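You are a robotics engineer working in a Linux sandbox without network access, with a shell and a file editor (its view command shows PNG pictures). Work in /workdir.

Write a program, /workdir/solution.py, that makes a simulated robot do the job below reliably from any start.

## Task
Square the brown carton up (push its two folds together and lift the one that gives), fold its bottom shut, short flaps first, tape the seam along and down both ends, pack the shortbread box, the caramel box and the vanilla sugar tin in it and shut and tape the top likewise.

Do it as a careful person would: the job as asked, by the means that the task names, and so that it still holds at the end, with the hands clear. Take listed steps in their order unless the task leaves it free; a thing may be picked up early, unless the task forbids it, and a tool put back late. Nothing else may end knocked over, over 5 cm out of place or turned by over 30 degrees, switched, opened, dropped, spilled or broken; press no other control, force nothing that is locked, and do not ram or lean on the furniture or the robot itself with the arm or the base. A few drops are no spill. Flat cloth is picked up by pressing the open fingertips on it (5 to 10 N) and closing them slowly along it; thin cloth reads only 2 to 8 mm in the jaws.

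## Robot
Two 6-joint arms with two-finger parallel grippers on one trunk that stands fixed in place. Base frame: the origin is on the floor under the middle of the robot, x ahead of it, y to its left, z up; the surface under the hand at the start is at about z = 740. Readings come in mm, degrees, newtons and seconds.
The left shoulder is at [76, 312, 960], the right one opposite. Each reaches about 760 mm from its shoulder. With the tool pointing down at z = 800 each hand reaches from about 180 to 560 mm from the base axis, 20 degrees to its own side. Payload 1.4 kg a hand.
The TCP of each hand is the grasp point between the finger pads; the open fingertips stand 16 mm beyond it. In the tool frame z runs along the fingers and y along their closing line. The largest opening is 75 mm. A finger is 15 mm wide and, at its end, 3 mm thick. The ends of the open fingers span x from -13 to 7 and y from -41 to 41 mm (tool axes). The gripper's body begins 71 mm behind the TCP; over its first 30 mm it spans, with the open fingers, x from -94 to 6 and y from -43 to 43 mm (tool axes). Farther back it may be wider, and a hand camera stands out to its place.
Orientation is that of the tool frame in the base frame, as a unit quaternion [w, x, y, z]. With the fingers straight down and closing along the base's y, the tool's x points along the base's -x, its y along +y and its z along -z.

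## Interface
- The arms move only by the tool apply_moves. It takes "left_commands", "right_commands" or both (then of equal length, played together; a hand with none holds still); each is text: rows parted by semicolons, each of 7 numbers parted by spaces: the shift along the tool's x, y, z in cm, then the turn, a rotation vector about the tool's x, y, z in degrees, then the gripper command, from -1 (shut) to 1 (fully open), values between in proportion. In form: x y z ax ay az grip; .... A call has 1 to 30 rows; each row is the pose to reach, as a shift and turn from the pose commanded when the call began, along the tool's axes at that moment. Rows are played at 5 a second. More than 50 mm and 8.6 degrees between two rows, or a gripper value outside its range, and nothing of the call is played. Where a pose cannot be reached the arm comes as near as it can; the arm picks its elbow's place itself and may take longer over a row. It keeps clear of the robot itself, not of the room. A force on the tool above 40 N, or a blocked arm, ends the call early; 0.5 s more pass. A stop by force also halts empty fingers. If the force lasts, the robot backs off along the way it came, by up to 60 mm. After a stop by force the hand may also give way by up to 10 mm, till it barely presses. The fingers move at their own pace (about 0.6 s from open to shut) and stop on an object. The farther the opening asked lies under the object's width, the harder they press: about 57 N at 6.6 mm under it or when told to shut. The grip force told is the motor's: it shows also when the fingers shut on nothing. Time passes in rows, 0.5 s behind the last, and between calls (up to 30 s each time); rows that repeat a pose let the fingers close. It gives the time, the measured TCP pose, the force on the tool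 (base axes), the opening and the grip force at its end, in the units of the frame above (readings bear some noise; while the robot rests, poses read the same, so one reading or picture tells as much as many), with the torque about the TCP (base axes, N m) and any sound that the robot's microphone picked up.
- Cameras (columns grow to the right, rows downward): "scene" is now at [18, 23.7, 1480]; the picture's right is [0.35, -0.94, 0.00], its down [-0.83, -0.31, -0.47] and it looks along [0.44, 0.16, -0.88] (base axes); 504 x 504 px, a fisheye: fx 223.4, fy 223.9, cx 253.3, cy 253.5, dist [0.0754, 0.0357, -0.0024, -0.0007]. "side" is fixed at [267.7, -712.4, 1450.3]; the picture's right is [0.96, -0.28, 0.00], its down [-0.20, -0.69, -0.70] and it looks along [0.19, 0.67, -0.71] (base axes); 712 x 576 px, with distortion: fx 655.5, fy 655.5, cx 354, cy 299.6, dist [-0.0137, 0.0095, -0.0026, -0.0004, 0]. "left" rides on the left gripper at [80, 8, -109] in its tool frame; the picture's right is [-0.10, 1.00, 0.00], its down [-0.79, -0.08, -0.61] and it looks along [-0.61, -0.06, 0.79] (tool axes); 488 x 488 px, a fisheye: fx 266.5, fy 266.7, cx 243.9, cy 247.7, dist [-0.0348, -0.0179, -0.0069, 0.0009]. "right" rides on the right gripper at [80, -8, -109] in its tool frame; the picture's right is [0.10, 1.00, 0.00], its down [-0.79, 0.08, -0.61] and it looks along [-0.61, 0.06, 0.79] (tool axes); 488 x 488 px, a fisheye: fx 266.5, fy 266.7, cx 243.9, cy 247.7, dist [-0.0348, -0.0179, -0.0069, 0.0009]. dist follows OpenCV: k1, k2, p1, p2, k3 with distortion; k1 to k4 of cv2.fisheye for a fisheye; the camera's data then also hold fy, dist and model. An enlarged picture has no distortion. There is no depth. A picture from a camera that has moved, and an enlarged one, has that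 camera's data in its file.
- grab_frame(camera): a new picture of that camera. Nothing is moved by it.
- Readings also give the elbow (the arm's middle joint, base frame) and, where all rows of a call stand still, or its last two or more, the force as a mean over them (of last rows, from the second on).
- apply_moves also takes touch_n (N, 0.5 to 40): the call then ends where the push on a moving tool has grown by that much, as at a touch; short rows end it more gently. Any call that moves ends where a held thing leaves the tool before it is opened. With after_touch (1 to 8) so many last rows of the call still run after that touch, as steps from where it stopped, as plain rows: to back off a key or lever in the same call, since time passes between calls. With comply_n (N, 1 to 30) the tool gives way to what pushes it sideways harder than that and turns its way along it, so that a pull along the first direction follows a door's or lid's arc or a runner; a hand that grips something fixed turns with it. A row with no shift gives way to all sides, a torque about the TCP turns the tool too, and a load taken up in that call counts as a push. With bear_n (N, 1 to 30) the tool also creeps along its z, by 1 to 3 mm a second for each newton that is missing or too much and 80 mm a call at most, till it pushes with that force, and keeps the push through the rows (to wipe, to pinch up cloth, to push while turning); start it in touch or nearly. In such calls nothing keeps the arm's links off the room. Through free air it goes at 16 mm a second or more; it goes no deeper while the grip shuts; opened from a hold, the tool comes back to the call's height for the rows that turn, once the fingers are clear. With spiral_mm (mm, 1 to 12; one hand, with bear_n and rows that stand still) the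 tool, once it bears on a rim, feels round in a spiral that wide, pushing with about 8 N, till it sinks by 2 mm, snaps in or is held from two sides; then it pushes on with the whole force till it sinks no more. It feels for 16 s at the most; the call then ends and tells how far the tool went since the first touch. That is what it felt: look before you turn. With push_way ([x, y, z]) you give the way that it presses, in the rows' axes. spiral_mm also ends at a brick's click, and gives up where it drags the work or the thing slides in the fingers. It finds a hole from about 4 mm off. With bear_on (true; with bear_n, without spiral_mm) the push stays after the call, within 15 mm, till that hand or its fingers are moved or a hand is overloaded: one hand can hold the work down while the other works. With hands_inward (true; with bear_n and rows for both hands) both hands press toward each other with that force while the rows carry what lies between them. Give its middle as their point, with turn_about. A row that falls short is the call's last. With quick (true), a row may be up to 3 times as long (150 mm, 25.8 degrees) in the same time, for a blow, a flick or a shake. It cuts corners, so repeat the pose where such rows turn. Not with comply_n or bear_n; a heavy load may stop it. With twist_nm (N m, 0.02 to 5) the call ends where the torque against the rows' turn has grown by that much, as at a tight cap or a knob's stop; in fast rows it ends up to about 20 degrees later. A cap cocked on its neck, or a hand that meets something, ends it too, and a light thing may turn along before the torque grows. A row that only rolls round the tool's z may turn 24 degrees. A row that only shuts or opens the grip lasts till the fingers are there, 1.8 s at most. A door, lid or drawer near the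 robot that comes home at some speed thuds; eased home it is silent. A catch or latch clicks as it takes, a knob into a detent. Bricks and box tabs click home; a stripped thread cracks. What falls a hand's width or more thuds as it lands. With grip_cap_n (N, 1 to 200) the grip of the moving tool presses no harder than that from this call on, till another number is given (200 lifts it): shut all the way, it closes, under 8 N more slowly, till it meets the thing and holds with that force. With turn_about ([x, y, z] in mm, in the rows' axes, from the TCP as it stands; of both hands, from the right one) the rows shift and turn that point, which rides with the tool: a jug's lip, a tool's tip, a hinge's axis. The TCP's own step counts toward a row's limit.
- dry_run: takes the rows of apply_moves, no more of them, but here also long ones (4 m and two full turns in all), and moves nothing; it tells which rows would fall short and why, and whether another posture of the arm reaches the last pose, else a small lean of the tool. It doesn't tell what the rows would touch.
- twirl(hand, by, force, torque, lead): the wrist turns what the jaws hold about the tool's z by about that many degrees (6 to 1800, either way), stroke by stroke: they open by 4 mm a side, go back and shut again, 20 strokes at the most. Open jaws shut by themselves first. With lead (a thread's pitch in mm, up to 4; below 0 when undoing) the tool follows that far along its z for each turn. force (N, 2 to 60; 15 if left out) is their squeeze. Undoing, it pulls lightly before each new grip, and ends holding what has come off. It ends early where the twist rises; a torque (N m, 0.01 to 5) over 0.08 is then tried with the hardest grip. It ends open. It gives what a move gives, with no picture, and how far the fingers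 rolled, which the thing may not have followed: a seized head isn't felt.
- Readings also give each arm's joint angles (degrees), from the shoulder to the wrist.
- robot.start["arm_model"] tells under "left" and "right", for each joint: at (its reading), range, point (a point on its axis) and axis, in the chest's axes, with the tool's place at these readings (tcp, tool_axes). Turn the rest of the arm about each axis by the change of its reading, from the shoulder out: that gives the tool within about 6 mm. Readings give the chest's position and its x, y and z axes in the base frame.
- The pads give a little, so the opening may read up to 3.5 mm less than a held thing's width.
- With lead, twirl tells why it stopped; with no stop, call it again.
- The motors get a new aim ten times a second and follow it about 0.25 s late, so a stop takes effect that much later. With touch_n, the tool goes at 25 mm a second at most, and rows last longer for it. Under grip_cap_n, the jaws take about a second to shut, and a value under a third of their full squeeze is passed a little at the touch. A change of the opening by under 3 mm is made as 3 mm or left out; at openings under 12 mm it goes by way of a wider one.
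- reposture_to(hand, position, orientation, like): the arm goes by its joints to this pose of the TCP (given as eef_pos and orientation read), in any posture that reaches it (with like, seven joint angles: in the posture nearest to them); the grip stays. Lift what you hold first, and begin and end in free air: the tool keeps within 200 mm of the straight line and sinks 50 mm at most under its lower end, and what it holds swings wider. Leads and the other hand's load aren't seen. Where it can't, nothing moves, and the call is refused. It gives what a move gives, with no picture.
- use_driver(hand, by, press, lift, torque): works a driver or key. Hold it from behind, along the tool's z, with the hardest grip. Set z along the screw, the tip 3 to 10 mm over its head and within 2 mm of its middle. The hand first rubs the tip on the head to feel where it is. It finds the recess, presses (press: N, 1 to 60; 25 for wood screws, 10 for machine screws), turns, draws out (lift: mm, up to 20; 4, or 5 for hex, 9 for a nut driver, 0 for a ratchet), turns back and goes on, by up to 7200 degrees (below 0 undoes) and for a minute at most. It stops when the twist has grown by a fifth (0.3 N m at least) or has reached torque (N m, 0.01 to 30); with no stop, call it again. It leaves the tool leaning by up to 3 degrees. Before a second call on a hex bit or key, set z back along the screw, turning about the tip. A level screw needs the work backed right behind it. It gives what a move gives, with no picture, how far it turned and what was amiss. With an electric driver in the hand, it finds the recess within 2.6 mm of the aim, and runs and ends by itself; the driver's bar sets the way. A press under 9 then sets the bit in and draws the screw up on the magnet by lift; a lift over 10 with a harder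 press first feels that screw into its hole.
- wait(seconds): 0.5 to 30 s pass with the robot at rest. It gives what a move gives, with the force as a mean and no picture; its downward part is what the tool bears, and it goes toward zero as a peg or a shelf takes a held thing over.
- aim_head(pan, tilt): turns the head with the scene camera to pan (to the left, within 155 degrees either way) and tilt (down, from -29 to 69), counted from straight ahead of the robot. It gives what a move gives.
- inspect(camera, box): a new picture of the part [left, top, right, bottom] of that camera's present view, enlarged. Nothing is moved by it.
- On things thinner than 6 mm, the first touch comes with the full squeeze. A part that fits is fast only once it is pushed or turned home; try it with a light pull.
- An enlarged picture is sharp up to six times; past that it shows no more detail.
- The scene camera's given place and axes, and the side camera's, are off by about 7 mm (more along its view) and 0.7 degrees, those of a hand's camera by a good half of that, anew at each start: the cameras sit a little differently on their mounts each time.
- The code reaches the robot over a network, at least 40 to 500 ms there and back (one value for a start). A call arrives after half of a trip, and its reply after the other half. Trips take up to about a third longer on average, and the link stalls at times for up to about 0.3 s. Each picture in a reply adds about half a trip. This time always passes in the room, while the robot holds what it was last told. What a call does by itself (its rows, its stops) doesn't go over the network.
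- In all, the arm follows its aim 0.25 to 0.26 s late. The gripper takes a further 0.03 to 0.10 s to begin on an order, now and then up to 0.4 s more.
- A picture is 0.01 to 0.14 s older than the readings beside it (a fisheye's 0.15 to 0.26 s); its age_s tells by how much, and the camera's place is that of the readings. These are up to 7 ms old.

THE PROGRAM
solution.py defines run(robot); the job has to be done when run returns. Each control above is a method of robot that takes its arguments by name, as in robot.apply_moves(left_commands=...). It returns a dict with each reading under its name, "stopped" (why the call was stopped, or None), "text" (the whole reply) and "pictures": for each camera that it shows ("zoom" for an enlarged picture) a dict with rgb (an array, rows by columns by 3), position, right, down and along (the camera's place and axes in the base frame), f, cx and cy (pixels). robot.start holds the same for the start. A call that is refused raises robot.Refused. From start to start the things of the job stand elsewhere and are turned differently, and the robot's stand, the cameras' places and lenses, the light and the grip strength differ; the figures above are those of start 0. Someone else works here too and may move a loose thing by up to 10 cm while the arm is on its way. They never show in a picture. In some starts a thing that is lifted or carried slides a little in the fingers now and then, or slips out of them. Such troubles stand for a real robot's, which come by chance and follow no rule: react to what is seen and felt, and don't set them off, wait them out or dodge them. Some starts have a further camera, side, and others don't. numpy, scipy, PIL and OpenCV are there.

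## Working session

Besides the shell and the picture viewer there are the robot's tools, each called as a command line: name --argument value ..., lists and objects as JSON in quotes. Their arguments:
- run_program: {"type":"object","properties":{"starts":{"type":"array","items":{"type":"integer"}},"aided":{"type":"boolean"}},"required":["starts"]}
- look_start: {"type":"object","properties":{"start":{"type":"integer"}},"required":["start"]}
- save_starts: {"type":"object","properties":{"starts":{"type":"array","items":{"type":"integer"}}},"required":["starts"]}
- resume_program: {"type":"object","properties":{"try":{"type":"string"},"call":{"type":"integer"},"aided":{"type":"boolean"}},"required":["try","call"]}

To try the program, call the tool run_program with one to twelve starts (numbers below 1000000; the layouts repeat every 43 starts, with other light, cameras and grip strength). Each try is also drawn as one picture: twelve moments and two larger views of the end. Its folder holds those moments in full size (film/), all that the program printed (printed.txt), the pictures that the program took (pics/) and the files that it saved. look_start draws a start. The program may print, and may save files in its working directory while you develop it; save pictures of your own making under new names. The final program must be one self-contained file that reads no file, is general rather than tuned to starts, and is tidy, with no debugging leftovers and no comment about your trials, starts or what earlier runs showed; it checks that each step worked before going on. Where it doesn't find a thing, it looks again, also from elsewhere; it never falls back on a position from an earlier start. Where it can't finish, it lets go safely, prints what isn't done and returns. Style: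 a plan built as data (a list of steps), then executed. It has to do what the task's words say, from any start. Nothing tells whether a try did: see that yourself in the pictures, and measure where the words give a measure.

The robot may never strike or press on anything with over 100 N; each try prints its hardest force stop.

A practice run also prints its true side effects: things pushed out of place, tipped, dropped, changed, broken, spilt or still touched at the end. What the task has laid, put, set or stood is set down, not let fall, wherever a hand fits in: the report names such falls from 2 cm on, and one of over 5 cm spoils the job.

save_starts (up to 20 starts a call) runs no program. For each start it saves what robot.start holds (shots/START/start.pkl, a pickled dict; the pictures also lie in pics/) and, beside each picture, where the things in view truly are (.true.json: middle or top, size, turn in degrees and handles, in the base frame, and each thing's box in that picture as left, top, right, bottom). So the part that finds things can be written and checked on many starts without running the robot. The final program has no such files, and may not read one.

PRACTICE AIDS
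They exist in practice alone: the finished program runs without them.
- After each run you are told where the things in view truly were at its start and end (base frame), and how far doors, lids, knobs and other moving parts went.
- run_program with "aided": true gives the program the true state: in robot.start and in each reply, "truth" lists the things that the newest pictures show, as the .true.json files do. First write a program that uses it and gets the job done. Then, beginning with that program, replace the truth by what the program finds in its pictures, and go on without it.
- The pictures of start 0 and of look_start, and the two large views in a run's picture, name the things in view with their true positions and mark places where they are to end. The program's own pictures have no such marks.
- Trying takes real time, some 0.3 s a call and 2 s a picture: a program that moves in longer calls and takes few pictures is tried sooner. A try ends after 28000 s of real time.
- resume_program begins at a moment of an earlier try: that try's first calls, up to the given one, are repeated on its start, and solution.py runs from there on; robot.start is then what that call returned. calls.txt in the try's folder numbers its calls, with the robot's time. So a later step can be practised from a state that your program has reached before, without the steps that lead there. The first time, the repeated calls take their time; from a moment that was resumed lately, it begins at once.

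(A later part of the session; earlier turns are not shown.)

```bash
cd /workdir/dev; cat strokes.py; cat plan.py
```

```text
# ---------------------------------------------------------------- the carton
#
# A standing carton's frame lies in the middle of its walls' upper rim, with x along the seam to the
# robot's left. Its sides count from there: 0 left end, 1 near side, 2 right end, 3 far side.
# A lying carton's frame lies on the table under its middle, with x from its open end away.

HALF = (112.0, 76.5)
WALL, FLAP, CARD = 101.0, 75.0, 3.0
TALL, SHORT = WALL + FLAP + 0.5, WALL + CARD
PINCH_OPENING = 64.0
FINGERS = np.array([(x, side * y, z) for x, y, z in ((-4, 3, TIP), (7, 3, TIP), (-50, 15, -34), (7, 15, -34))
                    for side in (1, -1)])


def hinge(carton, side):
    """A frame on the middle of a flap's crease: x outward, y along the crease."""
    return (carton * Pose(R=turn(Z, 90 * side))).along(HALF[side % 2], 0, 0)


def on_flap(crease, angle, radius, along=0.0):
    return crease.at(-radius * sin(angle), along, radius * cos(angle))


def flap_panel(side, angle):
    crease, half = hinge(Pose(), side).along(0.5, 0, 1.5 * (side % 2)), HALF[1 - side % 2] - 1.5
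    return crease.at(0, -half, 0), 2 * half * crease.R[:, 1], on_flap(crease, angle, FLAP) - crease.p


def carton_panels(flaps, height, skew=90):
    walls = [(crease.at(1.5, -half, 0), 2 * half * crease.R[:, 1], -height * Z)
             for side in range(4) for crease, half in [(hinge(Pose(), side), HALF[1 - side % 2] + 1.5)]]
    shear = np.array([X, (cos(skew), sin(skew), 0), Z])
    return [np.array(panel) @ shear for panel in walls + [flap_panel(side, angle) for side, angle in enumerate(flaps)]]


def tube_panels(skew, length=TALL + FLAP):
    """The lying, open carton, with its ends' walls raised to an angle."""
    rise = 2 * HALF[1] * vec(0, -cos(skew), sin(skew))
    corners = [vec(-length / 2, y, 3) for y in (HALF[0], -HALF[0])]
    corners += [corners[1] + rise, corners[0] + rise]
    return [(a, b - a, length * X) for a, b in zip(corners, corners[1:] + corners[:1])]


def ground(carton):
    """The frame on the table under a standing carton, with x away from the robot."""
    return flat_pose(*carton.p[:2], TABLE, carton.yaw - 90)


def standing(place, height):
    return flat_pose(*place.p[:2], TABLE + height, place.yaw + 90)


def finger(flat, along, y, z, lean, tilt):
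    """Shut fingers beside a lying carton, leaning their tips to its left and forward."""
    return tip_at(flat.at(along, y, z), flat.R @ turn(Y, -tilt) @ turn(X, lean) @ DOWN)


def drag_strokes(flat, goal, along, tilt):
    """Slides the flat carton under a fingertip of each hand."""
    way = (goal.p - flat.p) / max(np.linalg.norm(goal.p - flat.p), 1)
    return {hand: [Key(finger(frame, along, 110 * s - 75, z, -20 * s, tilt), push * (0.7 * pull * way - Z))
                   for frame, z, push, pull in ((flat, 60, 0, 0), (flat, 15, 0, 0), (flat, 3, 4, 0), (goal, 3, 4, 1),
                                                (goal, 3, 2, 0), (goal, 60, 0, 0))] for hand, s in SIGN.items()}


def beside_fold(flat, hand, gap, z, along, tilt):
    return finger(flat, along, *((HALF[0] + gap, z, -18) if hand == "left" else (-265 - gap, z, 0)), tilt)


def squeeze_strokes(flat, along, tilt):
    """Pushes the flat carton's folds together and follows the right one up."""
    left, right = ([Key(beside_fold(flat, hand, -25, 60, along, tilt))] for hand in HANDS)
    for push, angle, lean in ((4, 0, 0), (9, 1, 0), (15, 4, 0), (20, 6, 0), (23, 8, 0), (19, 15, 0), (8, 28, 0), (4, 45, 0),
                              (3, 60, -3), (3, 75, -6), (2, 85, -9), (2, 95, -10)):
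        y, z = -112 - 152 * cos(angle), (152 - angle / 4) * sin(angle)
        left.append(Key(finger(flat, along, 111 + angle / 20, 0, -18 - angle / 6, tilt), -push * flat.R[:, 1] - 4 * Z))
        right.append(Key(finger(flat, along, y, z, lean, tilt), push * flat.R[:, 1] - max(0, 3 - angle) * Z))
    for y, z in ((-170, 135), (-205, 132), (-250, 150)):
        left.append(Key(finger(flat, along, 118, 4, -30, tilt)))
        right.append(Key(finger(flat, along, y, z, 0, tilt)))
    return {"left": left, "right": right}


def overturn_strokes(tube, skew, shift, along, tilt):
    """Raises the leaning walls by their crest and tips them over so far that they spring back to square.

    The left hand keeps the carton from sliding until the crest can be pressed down.
    """
    def crest(angle, slid, out=0.0, push=0.0, pin=0.0):
        point = tube.at(along, -112 - slid - 150 * cos(angle), 4 + 150 * sin(angle))
        R = tube.R @ turn(Y, -tilt) @ turn(X, np.interp(angle, (50, 95), (0, -42))) @ DOWN
        force = tube.R @ (push * vec(0, sin(angle), cos(angle)) + pin * vec(0, cos(angle), -sin(angle)))
        return Key(Pose(point - R @ vec(0, 7 + out, -14), R), force, point)

    def foot(y, z, lean=-30, push=0.0):
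        return Key(finger(tube, along, y, z, lean, tilt), -push * tube.R[:, 1])

    left = [foot(135, 50), foot(124, 10), foot(117, 6)]
    right = [Key(crest(skew, 0, 25).pose.moved(50 * Z)), crest(skew, 0, 25), crest(skew, 0, 5)]
    for angle, share, push, pin in ((50, 0.1, 1.5, 0), (70, 0.5, 2.5, 0), (88, 1, 3, 1), (100, 1, 3, 7)):
        if angle > skew + 5 or pin > 1:
            left.append(foot(111 - share * shift, 7, min(-30, -0.45 * angle), push / sin(angle) + 0.5))
            right.append(crest(angle, share * shift, 0, push, pin))
    over = [crest(angle, shift, out, push, pin) for angle, out, push, pin in (
        (112, 0, 2.5, 6), (128, 0, 3, 4), (115, 0, 1, 0), (100, 0, 0, 0), (88, 0, 0, 0), (85, 40, 0, 0))]
    return {"left": left, "right": right}, foot(135 - shift, 90, -45), over


def laid(height):
    """A standing carton's frame in that of the same carton lying on its near side."""
    return Pose(((FLAP - height) / 2, 0, HALF[1] + 1.5), aim(-X, Y))


def tipped(carton, height, angle):
    """A standing carton tipped about the lower edge of its near side."""
    return carton.turned(carton.R[:, 0], -angle, carton.at(0, HALF[1] + 1.5, -height))


def raising(lying, goal, height, bend, sag):
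    """The carton's poses from lying to standing at a goal, each with the angle by which the pinched flap is bent outward.

    To spare the wrist, the flap is bent outward at the start and may sag inward at the end.
    """
    risen = tipped(lying * laid(height), height, -90)
    return [(tipped(risen.blend(goal, share), height, 90 - angle).moved(lift * Z), flap) for angle, share, lift, flap in (
        (0, 0, 0, bend), (28, 0, 2, max(10, bend - 24)), (50, 0.5, 24, 10), (78 - sag, 1, 26, 12), (78 - sag, 1, 0, 12),
        (90, 1, -1, -sag))]


def shifting(carton, goal):
    return [(carton.blend(goal, share).moved(lift * Z), 0) for share, lift in ((0, 0), (0, 14), (0.5, 14), (1, 14), (1, -1))]


def flap_grip(carton, side, facing, roll, along, bend=0.0, flap=None):
    """The tool pinching a flap: facing one way along the crease, leaning along it by roll, and bent outward.

    The flap is bent as far as the tool, unless an angle is given for it.
    """
    point = on_flap(hinge(carton, side), -(bend if flap is None else flap), FLAP - 23, along)
    return Pose(point, hinge(carton, side).R @ turn(Y, bend) @ turn(X, roll) @ aim(-Z, facing * Y))


def pinch_stroke(path, side, grip):
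    """Comes on to a flap, pinches it and carries the carton along a path."""
    (start, bend), balls = path[0], hand_balls(PINCH_OPENING)[:14]
    reaching = flap_grip(start, side, *grip, bend, 0)
    centres = hinge(start, side).local(reaching.at(balls[:, :3]))
    depth = FLAP - np.min((centres[:, 2] - balls[:, 3])[(centres[:, 0] < 0) & (np.abs(centres[:, 1]) < HALF[0] + 10)])
    outside = reaching.moved((depth + 16) * start.R[:, 2])
    keys = [flap_grip(pose, side, *grip, flap) for pose, flap in path]
    return [outside.moved(60 * (1 - start.R[2, 2]) * Z), outside, reaching, *keys[:-1], Key(keys[-1], -2 * Z),
            keys[-1].moved(50 * Z - 22 * keys[-1].R[:, 2])]


def rolling(start, goal, half, follow):
    """A box rolled away from the robot on to its far face: rows of its pose and of how far the hands have turned.

    Start and goal lie on the table under its middle, with x forward; half is its half length and half height.
    The hands follow it up to an angle; then its edge is set down and the table turns it the rest of the way.
    """
    def posed(angle, share, lift):
        forward = half[1] * (sin(angle) - 1) - half[0] * cos(angle)
        middle = share * forward * X + (half[0] * sin(angle) + half[1] * cos(angle) + lift) * Z
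        return start.blend(goal, share) * Pose(middle, turn(Y, angle)), min(angle, follow)

    last = min(follow, 80)
    return [posed(*row) for row in ((0, 0, 0), (8, 0, 10), (last / 2, 0.45, 14), (last, 1, 12), (last, 1, 0),
                                    (45 + last / 2, 1, -2), (90, 1, -4))]


def sliding(start, goal, half):
    return [(start.blend(goal, share).moved((half[1] + lift) * Z), 0) for share, lift in ((0, 0), (0.1, 4), (1, 4), (1, -2))]


def clamp_stroke(hand, path, roll, lean, tilt):
    """One hand's part in clamping the carton's ends between the fingertips and taking it along a path."""
    s = SIGN[hand]

    def key(row, gap, push, lift=0.0):
        pose, turned = row
        seam = pose.R[:, 1]
        R = np.column_stack([cross(seam, Z), seam, Z]) @ turn(Y, turned - tilt) @ turn(X, -s * lean) @ turn(Z, s * roll)
        return Key(tip_at(pose.at(12, s * (HALF[0] + 4 + gap), 18) + lift * Z, R @ DOWN), -s * push * seam)

    return [key(path[0], 40, 0, 40), key(path[0], 14, 0), key(path[0], 0, 2), *(key(row, 0, 7) for row in path),
            key(path[-1], 3, 0, 4), key(path[-1], 35, 0, 25)]


def fold_stroke(carton, side, first, roll, tilt, slope):
    """Folds a flap from an angle by pressing down, first on its rim with a slope of the shut fingers, then with their tips.

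    The hand is rolled about itself and tilted along the crease; it leans inward as far as the slope asks.
    A short flap is bent far in, so that it stays down; over a long one the hand rises to clear the other.
    """
    crease, long = hinge(carton, side), side % 2
    R = turn(X, tilt) @ turn(Z, roll) @ aim(-Z, X)
    slopes = np.radians(np.arange(120))
    reach = -FINGERS @ R.T @ np.array([np.sin(slopes), 0 * slopes, np.cos(slopes)])
    own = np.argmax(reach[4:].max(0) >= reach[:4].max(0))
    end, root = FINGERS[reach[:4, own].argmax()], FINGERS[4 + reach[4:, own].argmax()]
    R = turn(Y, slope - own) @ R
    flank = end + 22 * (root - end) / np.linalg.norm((R @ (root - end))[::2])
    along = np.clip(R[1] @ (end - vec(-25, 0, -60)), -45, 45)
    rows = [(first - 5, 0, 25, 0), (first - 5, 0, -2, 0), (first, 12, 0, 0), (max(first + 5, 14), 12, 0, 0),
            (max(first + 8, 38), 7, 0, 0), (90 - slope, 6, 0, 0)]
    rows += ([(76, 7, 0, 10), (84, 7, 0, 20), (90, 8, 0, 24), (93, 10, 0, 24)] if long
             else [(82, 6, 0, 0), (92, 6, 0, 0), (111, 7, 0, 0), (132, 7, 0, 0)])
    keys = []
    for angle, push, lift, rise in rows:
        axes = turn(Y, rise) @ R
        if angle <= 90 - slope:
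            touching, radius = flank, FLAP
        else:
            touching, radius = min(FINGERS[:4], key=lambda corner: axes @ corner @ vec(cos(angle), 0, sin(angle))), 53
        point = on_flap(crease, angle, radius, along + R[1] @ (touching - end)) + (lift + CARD * long) * Z
        keys.append(Key(Pose(point - crease.R @ axes @ touching, crease.R @ axes), -push * (1 + 0.3 * long) * Z, point))
    return keys


# ---------------------------------------------------------------- the tape gun
#
# Its frame has x from the handle to the roller and z up as it lies on its side.

GUN_WEIGHT, GUN_CENTRE = 4.3, vec(35, 0, 0)
GUN_BALLS = np.array([(a, -20, 0, 17) for a in range(-140, -10, 25)]
                     + [(39 + 32 * cos(t), 6 + 32 * sin(t), c, 24) for t in range(0, 360, 45) for c in (-8, 8)]
                     + [(a, b, c, 14) for a, b in ((100, -35), (125, -35), (140, -49)) for c in (-16, 16)], float)


def gun_grip(lean, working=True):
    """The tool on the handle, in the gun's frame; for work its camera looks toward the roll."""
    return Pose((-48 if working else -55, -20, 0), turn(Y, -lean) @ aim(-Z, X if working else -X))


def reaching(pose):
    return [pose.along(0, 0, -65), pose]


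def gun_balls(grip):
    return [np.column_stack([grip.local(GUN_BALLS[:, :3]), GUN_BALLS[:, 3]])]


def gun_at(carton, along, up, slant):
    """The gun over the seam's line, with its roller at a place and its handle rising at a slant."""
    R = turn(Y, -slant) @ np.column_stack([-X, Z, Y])
    return carton * Pose(vec(along, 0, up) - R @ GUN_ROLLER, R)


def tape_stroke(carton, grip, places):
    """Keys from rows of the roller's place, the slant and the pushes along the seam and down."""
    return [Key(gun_at(carton, along, up, slant) * grip, carton.R @ vec(forward, 0, -down), carton.at(along, 0, up))
            for along, up, slant, forward, down in places]


UP_THE_END = ((-150, -55, 110, 0, 0), (-123, -55, 110, 4, 0), (-123, -5, 105, 4, 0), (-122, 12, 95, 2, 0),
              (-110, 22, 85, 0, 0), (-98, 19, 80, 0, 1), (-92, 16, 80, 1, 5), (-55, 16, 80, 1, 7))
ALONG_THE_SEAM = ((-20, 16, 65, 1, 7), (20, 16, 50, 1, 7), (60, 16, 42, 1, 7), (95, 16, 38, 1, 7))
DOWN_THE_END = ((112, 17, 36, 0, 1), (126, 5, 35, 0, 0), (124, -10, 35, -2, 0), (123, -55, 35, -4, 0),
                (123, -55, 58, -4, 0))


def hold_stroke(carton, pitch, yaw):
    """Presses both long flaps down near the left end, with a fingertip on each."""
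    R = carton.R @ turn(Z, yaw) @ turn(Y, 90 - pitch) @ aim(-Z, X)
    return [Key(Pose(carton.at(75, 0, up) - R @ vec(5, 0, TIP), R), -push * Z)
            for up, push in ((75, 0), (45, 0), (25, 8), (8, 15), (4, 18))]


def pin_stroke(carton, roll, along, lean, heading):
    """Pins the carton to the table with a fingertip beside the seam."""
    R = carton.R @ turn(Z, heading) @ turn(Y, lean) @ turn(Z, roll) @ DOWN
    return [Key(tip_at(carton.at(along, -62, up), R), -push * Z) for up, push in ((45, 0), (10, 0), (6, 15))]


# ---------------------------------------------------------------- choosing how and where

AMPLE, ENOUGH = 15.0, 3.0


def poses_of(keys):
    return [key if isinstance(key, Pose) else key.pose for key in keys]


class Planner:
    """Picks, among the ways to do a thing, one that the arms reach with room to spare."""

    def __init__(self, bench):
        self.bench = bench

    def ease(self, hand, keys, opening=0.0, carried=(), beside=(), panels=(), ignore=("carton",)):
        """The least of the joints' margins (degrees) and of the room around the arm, weighted alike.

        The arm is to keep clear of the other hand's poses beside it, and all but the fingers' ends of the panels.
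        """
        least = AMPLE
        for pose in poses_of(keys):
            least = min(least, margin(hand, pose))
            if least < 0:
                return -50.0
        least = min(least, *(margin(hand, aim_of(hand, key)) + 4 for key in keys))
        postures = [joints_for(hand, pose) for pose in poses_of(keys)]
        arm = arm_balls(hand, postures, np.vstack([hand_balls(opening)[6:], *carried]))
        boxes = [box for name, box in self.bench.boxes.items() if name not in ignore]
        room = [clearance(arm, boxes).min()]
        room += [clearance(arm, (), arm_balls(other(hand), joints_for(other(hand), pose), hand_balls(25))).min()
                 for pose in poses_of(beside)]
        room += [2 * (panel_distance(arm[0], *panel) - arm[1]).min() for panel in panels]
        return min(least, min(room) / 1.5 + 3)

    def both(self, strokes):
        return min(self.ease(hand, keys) for hand, keys in strokes.items())

    @staticmethod
    def best(options, judge, wanted=AMPLE):
        """The ease of the first option that is as easy as wanted, or else of the easiest, and that option."""
        best = -math.inf, None
        for option in options:
            best = max(best, (judge(*option), option), key=lambda pair: pair[0])
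            if best[0] >= wanted:
                break
        return best

    def footing(self, frame, half, ignore=("carton",), overhang=10):
        """How far a rectangle on the table stays from the table's edge and from the things on it."""
        rim = frame.at(outline(-vec(*half, 0), 2 * half[0] * X, 2 * half[1] * Y, 15)[:, :3]) * (1, 1, 0) + (TABLE + 5) * Z
        return min(rim[:, 0].min() - self.bench.edge + overhang,
                   *(box_distance(rim, *box).min() for name, box in self.bench.boxes.items() if name not in ignore))

    def folding(self, carton, side, wanted=AMPLE):
        """The hand with which to fold a flap, and its roll, tilt and slope."""
        options = product(HANDS, range(-90, 91, 15), range(-45, 46, 15), (22, 17))
        options = sorted(options, key=lambda how: abs(how[1]) / 3 + abs(how[2]) + abs(how[3] - 22))
        panels = placed([flap_panel(k, 0 if k % 2 else 85) for k in range(4) if k % 2 != side % 2], carton)
        return self.best(options, lambda hand, *how: self.ease(
            hand, fold_stroke(carton, side, -3, *how)[::3], panels=panels), wanted)

    def taping(self, carton, wanted=AMPLE):
        """The ease of the whole run with the gun, the lean of the grip on it, and how the left hand holds and pins."""
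        def running(lean):
            return self.ease("right", tape_stroke(carton, gun_grip(lean), UP_THE_END + ALONG_THE_SEAM + DOWN_THE_END),
                             22, gun_balls(gun_grip(lean)), ignore=both)

        def helping(stroke, places):
            ease = self.ease("left", stroke[::2], ignore=both)
            return ease if ease < 0 else min(ease, self.ease(
                "right", tape_stroke(carton, grip, places), 22, gun_balls(grip), stroke[-1:], ignore=both))

        both = "carton", "gun"
        least, (lean,) = self.best([(15,), (25,), (5,), (35,)], running, wanted)
        if least < ENOUGH:
            return least, None
        grip = gun_grip(lean)
        held, hold = self.best(product((60, 70, 50), (0, -20, 20)),
                               lambda *how: helping(hold_stroke(carton, *how), UP_THE_END[::7]), wanted)
        pinned, pin = self.best(product((315, 225, 270, 180), (92, 60), (60, 72, 48), (-40, -25, -10)),
                                lambda *how: helping(pin_stroke(carton, *how), DOWN_THE_END[::2]), wanted)
        return min(least, held, pinned), (lean, hold, pin)

    def handling(self, poses, grip):
        """How easily the gun is taken by a grip, or laid down, at some poses."""
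        return self.ease("right", [key for pose in poses for key in reaching(pose * grip)], 55, ignore=["gun"])

    def gun_moving(self, gun, goal):
        """The grip by which the gun is best moved from one pose to another."""
        grips = [(gun_grip(lean, working),) for working in (False, True) for lean in (15, 0, 30, -15)]
        return self.best(grips, lambda grip: self.handling((gun, goal), grip), 10)

    def parking(self, gun, grip):
        """A pose for the gun, near the one it has, in which the hand reaches a grip."""
        def judge(place):
            room = min(self.footing(place.along(x, y, 0), half, ("gun", "gun board"), 150)
                       for x, y, half in ((-70, -18, (80, 25)), (75, 0, (85, 65))))
            ease = min(self.handling([place], grip), room / 2)
            return min(ease, self.gun_moving(gun, place)[0]) if ease > 0 else ease

        places = [gun.turned(Z, yaw, gun.at(GUN_HUB)).moved(vec(x, y, 0))
                  for yaw in range(-60, 121, 10) for x in (0, -30, 30, -60) for y in (0, -20, 20)]
        return self.best(zip(sorted(places, key=lambda place: np.dot(gun.gap(place), (0.2, 1)))), judge, 10)

    def sealing(self, carton, wanted):
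        least = self.taping(carton, wanted)[0]
        for side in range(4):
            least = min(least, self.folding(carton, side, wanted)[0]) if least > ENOUGH else least
        return least

    def sealing_place(self, height):
        """A free place where all flaps can be folded and taped."""
        usual = flat_pose(430, -175, TABLE + height, 120 if height == TALL else 115)
        places = [flat_pose(x, y, TABLE + height, usual.yaw + heading) for x in range(340, 520, 20) for y in range(-270, -90, 20)
                  for heading in (-10, -5, 0, 5)]
        places = [(place, self.footing(place, vec(*HALF) + 2))
                  for place in sorted(places, key=lambda place: np.dot(usual.gap(place), (1, 3)))]
        ease, (place, _) = self.best([(place, room) for place, room in places if room > 10][:80],
                                     lambda place, room: min(self.sealing(place, 12), room / 2), 12)
        if ease < 0:
            raise Trouble("there is no place to seal the carton at")
        return place

    def elbow_room(self, flat, along):
        """The room around the flat carton, and for a finger beside each of its folds."""
        left, right = (self.footing(flat.along(along, y, 0), (25, 2)) for y in (112, -265))
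        return min(left - 8, right - 6, self.footing(flat.along(0, -75, 0), (126, 186), overhang=35) + 3)

    def squeezing(self, flat):
        """How easily the flat carton is squeezed where it lies, and where and with what tilt the fingers do it."""
        return self.best(product((0, -25, 25), (15, 25, 5, 35)), lambda along, tilt: min(
            self.elbow_room(flat, along), self.both(squeeze_strokes(flat, along, tilt))), 12)

    def flat_place(self, flat):
        """Where to slide the flat carton, so that it can be squeezed and later be raised by its near end."""
        def room(place):
            return min((place.at(0, -60, 0)[0] - 365) / 5, self.elbow_room(place, 0), 9)

        def judge(place):
            return min(room(place), self.squeezing(place)[0])

        places = [flat.moved(vec(x, y, 0)).turned(Z, yaw, flat.at(x, y - 75, 0))
                  for x in range(-60, 101, 20) for y in range(-48, 49, 6) for yaw in (0, -8, 8)]
        places.sort(key=lambda place: np.dot(flat.gap(place), (1, 4)) - 30 * room(place))
        ease, (place,) = self.best(zip(places[:40]), judge, room(places[0]) - 1)
        return flat if judge(flat) > ease - 3 else place

    def overturning(self, tube, skew):
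        """How far to slide the leaning carton while tipping it over, and where and with what tilt the fingers do it."""
        def judge(shift, *how):
            strokes, away, over = overturn_strokes(tube, skew, shift, *how)
            room = self.footing(tube.along(0, 22 - shift, 0), (126, HALF[0] + 22))
            return min(room + 10, self.both(strokes), self.ease("left", [away]), self.ease("right", over))

        shifts = sorted((100, 65, 35, 0), key=lambda shift: abs(tube.p[1] - shift + 160))
        return self.best(product(shifts, (0, -25, 25), (15, 25, 5, 35)), judge, 8)

    @staticmethod
    def flap_grips(side, bend):
        """The grips on a flap with which the hand stays clear of the carton, before and after it shuts."""
        def room(grip, flap, opening):
            balls = hand_balls(opening)
            centres = flap_grip(Pose(), side, *grip, bend, flap).at(balls[:, :3])
            return min((panel_distance(centres, *panel) - balls[:, 3])[14 * (k == 4 + side and not opening):].min()
                       for k, panel in enumerate(carton_panels([-flap * (k == side) for k in range(4)], TALL)))

        grips = [(facing, roll, -share * roll) for roll in sorted(range(-70, 71, 10), key=abs)
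                 for facing in (1, -1) for share in (0.4, 1.0)]
        return [grip for grip in grips if min(room(grip, 0, PINCH_OPENING), room(grip, bend, 0)) > 2]

    def raising(self, lying, height, goal):
        """The place, a goal or one near it, at which to stand the carton up, and the hand and its grip on the upper flap."""
        def keys(place, grip, bend, sag=0):
            return pinch_stroke(raising(lying, place, height, bend, sag), 3, grip)

        def judge(place, hand, grip, bend, sag):
            return min(self.ease(hand, keys(place, grip, bend, sag)[4:], 30), starts[hand, grip, bend]) - sag / 12

        starts = {(hand, grip, bend): self.ease(hand, keys(goal, grip, bend)[:4], PINCH_OPENING) - bend / 15 - abs(grip[2]) / 40
                  for bend in (15, 28, 40, 50) for grip in self.flap_grips(3, bend) for hand in HANDS}
        hows = sorted(starts, key=starts.get, reverse=True)
        hows = [how for how in hows if starts[how] > min(4, starts[hows[0]] - 2)]
        places = [flat_pose(x, y, TABLE + height, heading) for x in range(290, 460, 25) for y in range(-280, 30, 35)
                  for heading in (80, 95, 110)]
        places = [place for place in sorted(places, key=lambda place: np.dot(goal.gap(place), (1, 2)))
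                  if self.footing(place, vec(*HALF) + 2) > 14]
        return self.best([(goal, *how, sag) for sag in (0, 12) for how in hows]
                         + [(place, *how, sag) for sag in (0, 12) for place in places[:30] for how in hows[:12]], judge, 4)

    def shifting(self, carton, goal):
        """The hand, the upright flap and the grip on it that carry the standing carton to a place."""
        options = [(hand, side, grip) for side in (1, 3, 0, 2) for grip in self.flap_grips(side, 0) for hand in HANDS]
        return self.best(options, lambda hand, *how: self.ease(hand, pinch_stroke(shifting(carton, goal), *how), 30), 10)

    def clamping(self, path, half, wanted=10):
        """The ease of clamping the carton along a path, and how each hand is turned for it."""
        def judge(hand, *how):
            keys = clamp_stroke(hand, path, *how)
            ease = self.ease(hand, keys[-1:2:-2] + keys[:2])
            for (pose, _), key in ((path[0], keys[3]), (path[-1], keys[-3])) if ease > 0 else ():
                room = box_distance(key.pose.at(balls[:, :3]), pose, vec(half[0], HALF[0], half[1])) - balls[:, 3]
                ease = min(ease, room.min() + 4)
            return ease

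        balls, turned, least, hows = hand_balls(0)[6:], path[-1][1], AMPLE, {}
        options = list(product((0, 30, 60, -30, 90, -60, 120, -90), (45, 35, 60), range(turned // 2, turned + 40, 15)))
        for hand in HANDS[::-1]:
            ease, hows[hand] = self.best(options, lambda *how: judge(hand, *how), wanted)
            least = min(least, ease)
            if least < 0:
                break
        return least, hows

    def rolling(self, start, half, goal, follows):
        """The way to roll the carton over, if possible on to a goal, else to a free place near it."""
        places = [flat_pose(x, y, TABLE, yaw) for x in range(310, 500, 30) for y in range(-260, -10, 30) for yaw in (-10, 5, 20)]
        places = [place for place in [goal] + sorted(places, key=lambda place: np.dot(goal.gap(place), (1, 3)))
                  if self.footing(place, (half[1], HALF[0] + 2)) > 8]
        paths = [(rolling(start, place, half, follow),) for place in places[:25] for follow in follows]
        ease, (path,) = self.best(paths, lambda path: self.clamping(path, half)[0], 7)
        if ease < 0:
            raise Trouble("the carton's ends are out of reach")
        return path
```

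```bash
cd /workdir/dev; cat job.py; cat bench.py
```

```text
# ---------------------------------------------------------------- the steps

class Job:
    def __init__(self, robot):
        self.rig = Rig(robot)
        self.bench = Bench(self.rig)
        self.planner = Planner(self.bench)
        self.grip, self.gun_home = None, None

    def approach(self, look, plan):
        """Takes hands to where their strokes begin, and anew if the thing has been moved meanwhile."""
        pose = look()
        for attempt in range(4):
            planned, strokes = pose, plan(pose)
            for confirmed in (False, True):
                for hand, keys in strokes.items():
                    self.rig.travel(hand, poses_of(keys)[0])
                if confirmed:
                    return strokes
                pose = look()
                if np.any(np.array(planned.gap(pose)) > (5, 3)):
                    break
        raise Trouble("the thing does not stay in its place")

    def make_room(self):
        """Slides the flat carton to where a finger fits beside each of its folds."""
        rig, bench, planner = self.rig, self.bench, self.planner
        for attempt in range(3):
            flat = bench.find_flat()
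            goal = planner.flat_place(flat)
            if goal is flat:
                return
            how = planner.best(product((0, 30), (20, 10, 0)), lambda *how: planner.both(drag_strokes(flat, goal, *how)))[1]
            rig.set_jaws(0, *HANDS)
            rig.move(self.approach(bench.find_flat, lambda flat: drag_strokes(flat, goal, *how)), step=6)
            bench.carton = goal
            bench.aside(*HANDS)

    def plant(self, hand, flat, how):
        """Sets a fingertip on the table beside a fold; it is there when it stands lower than on the carton."""
        def touch(gap):
            self.rig.go(hand, self.rig.sent[hand].moved(max(0, TABLE + 25 - self.rig.tip(hand)[2]) * Z),
                        beside_fold(flat, hand, gap, 22, *how), step=12)
            self.rig.go(hand, Key(beside_fold(flat, hand, gap, -4, *how), -4 * Z), step=6, hold=1)
            return self.rig.tip(hand)[2]

        top = touch(-25)
        for gap in (8, 13, 4, 19, 0):
            level = touch(gap)
            if level < top - 3.5:
                return self.rig.correct(hand, (TABLE - level) * Z)
        raise Trouble("no room for a finger beside the carton's %s fold" % hand)

    def squeeze(self):
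        rig, bench = self.rig, self.bench
        rig.set_jaws(0, *HANDS)
        how = self.planner.squeezing(bench.find_flat())[1]
        strokes = self.approach(bench.find_flat, lambda flat: squeeze_strokes(flat, *how))
        for hand in HANDS:
            self.plant(hand, bench.carton, how)
        for stage in range(1, 7):
            rig.move({hand: keys[stage:stage + 1] for hand, keys in strokes.items()}, step=8)
            left, right = (bench.carton.local(rig.tip(hand)) for hand in HANDS)
            if left[1] - right[1] < 352 or left[2] > 7:
                raise Trouble("a finger has slipped off its fold")
        rig.move({hand: keys[7:] for hand, keys in strokes.items()}, step=9)
        bench.note_carton(bench.carton, tube_panels(45))
        bench.aside(*HANDS)
        bench.find_tube((2, *range(18, 66, 4)))
        if bench.skew < 15:
            raise Trouble("the carton has stayed flat")

    def square(self):
        rig, bench = self.rig, self.bench

        def plan(tube):
            self.how = self.planner.overturning(tube, bench.skew)[1]
            return overturn_strokes(tube, bench.skew, *self.how)[0]

        rig.move(self.approach(bench.find_tube, plan), step=9)
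        _, away, over = overturn_strokes(bench.carton, bench.skew, *self.how)
        rig.go("left", away, away.pose.moved(130 * Z + 60 * Y))
        rig.go("right", *over[:2], step=7)
        rig.call("wait", seconds=15)
        state('over')
        rig.go("right", *over[2:], step=9)
        bench.note_carton(bench.carton.along(0, -self.how[0], 0), tube_panels(90))
        bench.aside(*HANDS)
        bench.find_tube(range(66, 112, 4), 30)

    def carry(self, look, plan):
        """Pinches a flap and carries the carton by it along a stroke."""
        def opened(pose):
            hand, keys = plan(pose)
            rig.set_jaws(PINCH_OPENING, hand)
            return {hand: keys}

        rig = self.rig
        (hand, keys), = self.approach(look, opened).items()
        rig.go(hand, *keys[1:3], step=10)
        rig.set_jaws(0, hand)
        rig.go(hand, keys[3], step=7, hold=3)
        if not 0.5 < rig.opening(hand) < 7:
            raise Trouble("the flap is not between the fingers")
        rig.go(hand, *keys[4:-1], step=12); cstate('carried')
        rig.grip(hand, 30)
        rig.go(hand, keys[-1], step=12)
        return hand

    def stand_up(self, height):
        """Raises the lying carton by its upper flap and stands it, with that end up, where it can be sealed."""
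        def plan(lying):
            place, hand, grip, bend, sag = planner.raising(lying, height, goal)[1]
            places.append(place)
            return hand, pinch_stroke(raising(lying, place, height, bend, sag), 3, grip)

        bench, planner = self.bench, self.planner
        goal, places = planner.sealing_place(height), []
        hand = self.carry(bench.find_tube, plan)
        bench.height, bench.flaps = height, [0, 0, 0, -8]
        bench.note_carton(places[-1], carton_panels(bench.flaps, height))
        bench.aside(hand)
        bench.find_carton(30, range(74, 103, 4) if height == TALL else None)
        print('far flap',bench.measure_flap(3, range(-30, 16, 2)),'skew',bench.skew)

    def shift(self):
        """Carries the open carton to a place where it can be sealed, unless it stands at one."""
        def plan(carton):
            hand, *how = planner.shifting(carton, goal)[1]
            return hand, pinch_stroke(shifting(carton, goal), *how)

        bench, planner = self.bench, self.planner
        if planner.sealing(bench.find_carton(), 7) < 7:
            goal = planner.sealing_place(bench.height)
            hand = self.carry(bench.find_carton, plan)
            bench.note_carton(goal, carton_panels(bench.flaps, bench.height))
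            bench.aside(hand)
            bench.find_carton()

    def fold(self, side):
        rig, bench = self.rig, self.bench

        def plan(carton):
            hand, *how = self.planner.folding(carton, side)[1]
            rig.set_jaws(0, hand)
            return {hand: fold_stroke(carton, side, min(bench.flaps[side], 50), *how)}

        (hand, keys), = self.approach(bench.find_carton, plan).items()
        rig.go(hand, keys[1], step=7)
        rig.go(hand, keys[2], step=8)
        rig.go(hand, *keys[3:], step=6)
        state('bent')
        if side % 2 == 0:
            rig.call("wait", seconds=20)
        rig.go(hand, *poses_of(keys[7:3:-1]), keys[4].pose.moved(45 * Z), step=12)
        bench.flaps[side] = 47 if side % 2 else 85
        bench.aside(hand)
        bench.find_carton(20, {bench.skew, (bench.skew + 90) / 2, 90})
        return bench.measure_flap(side, range(-12, 112, 3))

    def take_gun(self, grip):
        """Takes the gun by its handle and lifts it."""
        rig, bench = self.rig, self.bench
        rig.set_jaws(55, "right")
        for attempt in range(4):
            expected = bench.gun
            rig.travel("right", reaching(expected * grip)[0])
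            if np.all(np.array(expected.gap(bench.find_gun(hand="right"))) < (12, 8)):
                break
        else:
            raise Trouble("the tape gun does not stay in its place")
        self.gun_home = self.gun_home or bench.gun
        rig.go("right", *reaching(bench.gun * grip), step=12, hold=1)
        if not 15 < rig.grip("right", 0, 5, grip_cap_n=200) < 30:
            raise Trouble("the tape gun's handle is not between the fingers")
        del bench.boxes["gun"]
        self.hold_gun(grip)
        rig.go("right", rig.sent["right"].moved(40 * Z), step=10)

    def hold_gun(self, grip):
        self.grip = grip
        self.rig.carried["right"], self.rig.load["right"] = gun_balls(grip)[0], (GUN_WEIGHT, grip.local(GUN_CENTRE))

    def lay_gun(self, place, grip):
        rig = self.rig
        rig.go("right", (place * grip).moved(40 * Z), step=12)
        rig.go("right", (place * grip).moved(6 * Z), step=6)
        self.grip, rig.carried["right"], rig.load["right"] = None, np.zeros((0, 4)), None
        rig.go("right", place * grip, step=3, hold=1)
        rig.grip("right", 55)
        rig.go("right", reaching(place * grip)[0], step=12)
        self.bench.note_gun(place)

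    def move_gun(self, place):
        (grip,) = self.planner.gun_moving(self.bench.gun, place)[1]
        self.take_gun(grip)
        self.lay_gun(place, grip)

    def measure_grip(self):
        view = self.rig.glance("right")
        score, grip = true_grip(Edges(view), self.rig.pose("right"), self.grip)
        if score < 0.3 or self.rig.opening("right") < 10:
            raise Trouble("the tape gun has slipped")
        self.hold_gun(grip)

    def roll(self, carton, places):
        """Takes the gun's roller through some places. Tells how often tape was heard to come off the roll."""
        self.rig.heard.clear()
        self.measure_grip()
        self.rig.go("right", *tape_stroke(carton, self.grip, places), step=5)
        return self.rig.heard.count("rip")

    def tape(self):
        rig, bench = self.rig, self.bench
        lean, hold, pin = self.planner.taping(bench.find_carton())[1]
        rig.set_jaws(56, "left")
        holding = self.approach(bench.find_carton, lambda carton: {
            "right": tape_stroke(carton, self.grip, UP_THE_END), "left": hold_stroke(carton, *hold)})["left"]
        carton = bench.carton
        for key, opening in zip(holding[1:], (56, 44, 30, 24)):
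            rig.set_jaws(opening, "left")
            rig.go("left", key, step=6)
        rig.look(); state('held')
        print('up',self.roll(carton, UP_THE_END)); rig.look(); state(); print(gun_err(self))
        rig.go("left", holding[-1].pose, holding[-2].pose.moved(8 * Z), holding[0].pose.moved(75 * carton.R[:, 0]), step=10)
        bench.flaps = [90] * 4
        bench.note_carton(carton, carton_panels(bench.flaps, bench.height))
        rig.set_jaws(0, "left")
        bench.aside("left", wide=True)
        ck(self,'begun')
        print('along',self.roll(carton, ALONG_THE_SEAM)); rig.look(); state(); print(gun_err(self))
        pinning = pin_stroke(carton, *pin)
        rig.travel("left", pinning[0].pose)
        rig.go("left", *pinning[1:], step=7)
        ck(self,'pinned')
        print('down',self.roll(carton, DOWN_THE_END), rig.heard); rig.look(); state(); print(gun_err(self))


# ---------------------------------------------------------------- the bench

SURVEY_POSTURES = ((-4, 16, 107, 75, 40, -28), (-12, 5, 135, 25, 36, 48), (17, -26, 146, -3, 41, 58),
                   (20, -17, 149, 7, 90, 78), (54, 22, 107, 48, 144, 19), (45, 38, 75, 65, 113, -9),
                   (54, 51, 49, 62, 95, 40), (56, -26, 98, 78, 99, 16), (31, -1, 123, 19, 129, -31),
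                   (67, 11, 118, 48, 114, -94))


class Bench:
    """What is known of the table and the things on it, and the looks that keep it up to date."""

    def __init__(self, rig):
        self.rig, self.boxes = rig, rig.boxes
        self.edge, self.edges, self.gun = None, None, None
        self.carton, self.height, self.flaps = None, TALL, [0.0] * 4
        self.skew, self.length = 0.0, TALL + FLAP

    def aside(self, *hands, wide=False):
        """Takes hands out of the head's view."""
        for hand in hands:
            s = SIGN[hand]
            self.rig.travel(hand, Pose((200, 560 * s, 1000), turn(Z, 60 * s) @ DOWN) if wide
                            else Pose((290, 390 * s, 1000), DOWN))

    def calibrate(self):
        rig = self.rig
        rig.adopt(rig.bias, Pose())
        self.boxes.update(low=(Pose((450, 0, 780)), vec(300, 700, 40)), high=(Pose((720, 0, 890)), vec(220, 700, 150)))
        rig.set_jaws(75, *HANDS)
        self.aside(*HANDS, wide=True)
        rig.call("aim_head", pan=0, tilt=58)
        rig.look()
        views = [rig.look(vec(450, y, TABLE), radius) for y, radius in ((-120, 340), (270, 350), (-480, 385))]
        shots = []
        for hand in HANDS:
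            for q in SURVEY_POSTURES:
                rig.travel(hand, rig.bias[hand].true(tool_at(hand, q)))
                view = rig.snapshot(hand)
                shots.append((hand, rig.read(hand), view))
            self.aside(hand, wide=True)
        rig.adopt(*calibrate(views, shots))

    def survey(self):
        """Finds the table's edge, the leaflet, and the goods and the gun with their boards."""
        self.aside(*HANDS, wide=True)
        view = self.rig.look()
        self.edge = table_edge(view)
        score, foot, lean = find_leaflet(Edges(view))
        if score < 0.5:
            raise Trouble("the leaflet was not found")
        sheet = vec(22, LEAFLET_WIDTH / 2, LEAFLET_HEIGHT / 2)
        self.boxes["leaflet"] = (foot * Pose(R=turn(Y, lean))).along(20, 0, sheet[2]), sheet
        middle = [self.find_goods(name, view) for name in GOODS][1]
        for name, size, load in (("goods board", GOODS_BOARD, middle), ("gun board", GUN_BOARD, self.find_gun(view))):
            guess = flat_pose(*load.p[:2], TABLE + size[2] / 2, load.yaw)
            self.boxes[name] = self.find(name, [Shape(block(size / 2)[-1:])], guess, 30, 12, 0.4)[0], size / 2
        for name in ("low", "high"):
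            self.boxes.pop(name, None)

    def find(self, name, shapes, guess, shift, swing, needed, hand=None):
        """The pose of the best of some shapes, and its number; it is sought farther afield if need be.

        The first look is the head's, or that of a hand over the thing.
        """
        size = np.linalg.norm(shapes[0].wire[:, :3], axis=1).max()
        for attempt in range(3):
            if attempt:
                self.aside(*HANDS, wide=True)
                shift, swing = max(shift, 125), max(swing, 35)
            if hand and not attempt:
                view = self.rig.glance(hand)
            else:
                view = self.rig.look(guess.p, size + 0.6 * shift) if attempt < 2 else self.look_over(guess.p)
            self.edges = Edges(view)
            fits = [fit(self.edges, shape, guess, shift, swing, 5 + shift / 45) for shape in shapes]
            best = int(np.argmax([score for score, _ in fits]))
            if fits[best][0] > needed:
                return fits[best][1], best
        raise Trouble("the %s was not found" % name)

    def look_over(self, point):
        """A picture of a place by the camera of the nearer hand."""
        hand = "left" if point[1] > 0 else "right"
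        out = unit((point - arm_base(hand)) * (1, 1, 0))
        reach = np.clip((point - arm_base(hand)) @ out - 160, 230, 380)
        self.rig.travel(hand, Pose(arm_base(hand) + reach * out + 40 * Z, aim(-Z, -out)))
        view = self.rig.glance(hand)
        self.aside(hand, wide=True)
        return view

    def find_goods(self, name, view=None):
        size, colour = GOODS[name]
        guess = spot(view or self.rig.look(), colour, BOARD_TOP + 0.7 * size[2])
        pose = self.find(name, [Shape(block(size / 2))], flat_pose(*guess[:2], BOARD_TOP + size[2] / 2, 0), 12, 90, 0.3)[0]
        self.boxes[name] = pose, size / 2
        return pose

    def note_gun(self, pose):
        self.gun, self.boxes["gun"] = pose, (pose, vec(155, 62, 29))
        return pose

    def find_gun(self, view=None, hand=None):
        guess, shift = (flat_pose(*spot(view, RED, 795)[:2], GUN_LEVEL, 0), 120) if view else (self.gun, 20)
        return self.note_gun(self.find("tape gun", [GUN], guess, shift, 10 + shift / 4, 0.45, hand)[0])

    def note_carton(self, pose, panels):
        corners = np.array([corner + a * u + b * v for corner, u, v in panels for a in (0, 1) for b in (0, 1)])
        low, high = corners.min(0), corners.max(0)
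        self.carton, self.boxes["carton"] = pose, (pose.along(*(low + high) / 2), (high - low) / 2)
        return pose

    def find_flat(self):
        """The flat carton, by the middle of the wall that stays on the table."""
        known = self.carton is not None
        guess = self.carton.along(0, -75, 0) if known else flat_pose(410, -150, TABLE, -5)
        pose = self.find("flat carton", [FLAT_CARTON], guess, *((20, 8) if known else (140, 35)), 0.35)[0]
        return self.note_carton(pose.along(0, 75, 0), tube_panels(2))

    def find_tube(self, skews=None, shift=20):
        """The lying, opened carton; its skew is one of some, or as it was."""
        skews = [self.skew] if skews is None else list(skews)
        pose, best = self.find("lying carton", [Shape(tube_panels(skew, self.length)) for skew in skews], self.carton, shift, 10, 0.38)
        self.skew = skews[best]
        return self.note_carton(pose, tube_panels(self.skew, self.length))

    def find_carton(self, shift=20, skews=None):
        """The standing carton, with its flaps as they are known to be; its skew is one of some, or as it was."""
        skews = [self.skew] if skews is None else list(skews)
        shapes = [Shape(carton_panels(self.flaps, self.height, skew)) for skew in skews]
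        pose, best = self.find("carton", shapes, self.carton, shift, shift / 2, 0.26)
        self.skew = skews[best]
        return self.note_carton(pose, shapes[best].panels)

    def measure_flap(self, side, angles):
        """Finds, in the last picture of the carton, which of some angles a flap has come to rest at."""
        def score(angle):
            panels = carton_panels([angle if k == side else self.flaps[k] for k in range(4)], self.height, self.skew)
            corner, u, v = panels[4 + side]
            wire = np.vstack([line(corner + v, corner + u + v, 4), line(corner, corner + v, 4), line(corner + u, corner + u + v, 4)])
            wire = wire[unhidden(wire[:, :3], self.carton.local(self.edges.view.pose.p), panels)]
            return self.edges.at(self.carton.at(wire[:, :3]), wire[:, 3:] @ self.carton.R.T, 1.5) if len(wire) else 0.0

        self.flaps[side] = max(angles, key=score)
        return self.flaps[side]
```

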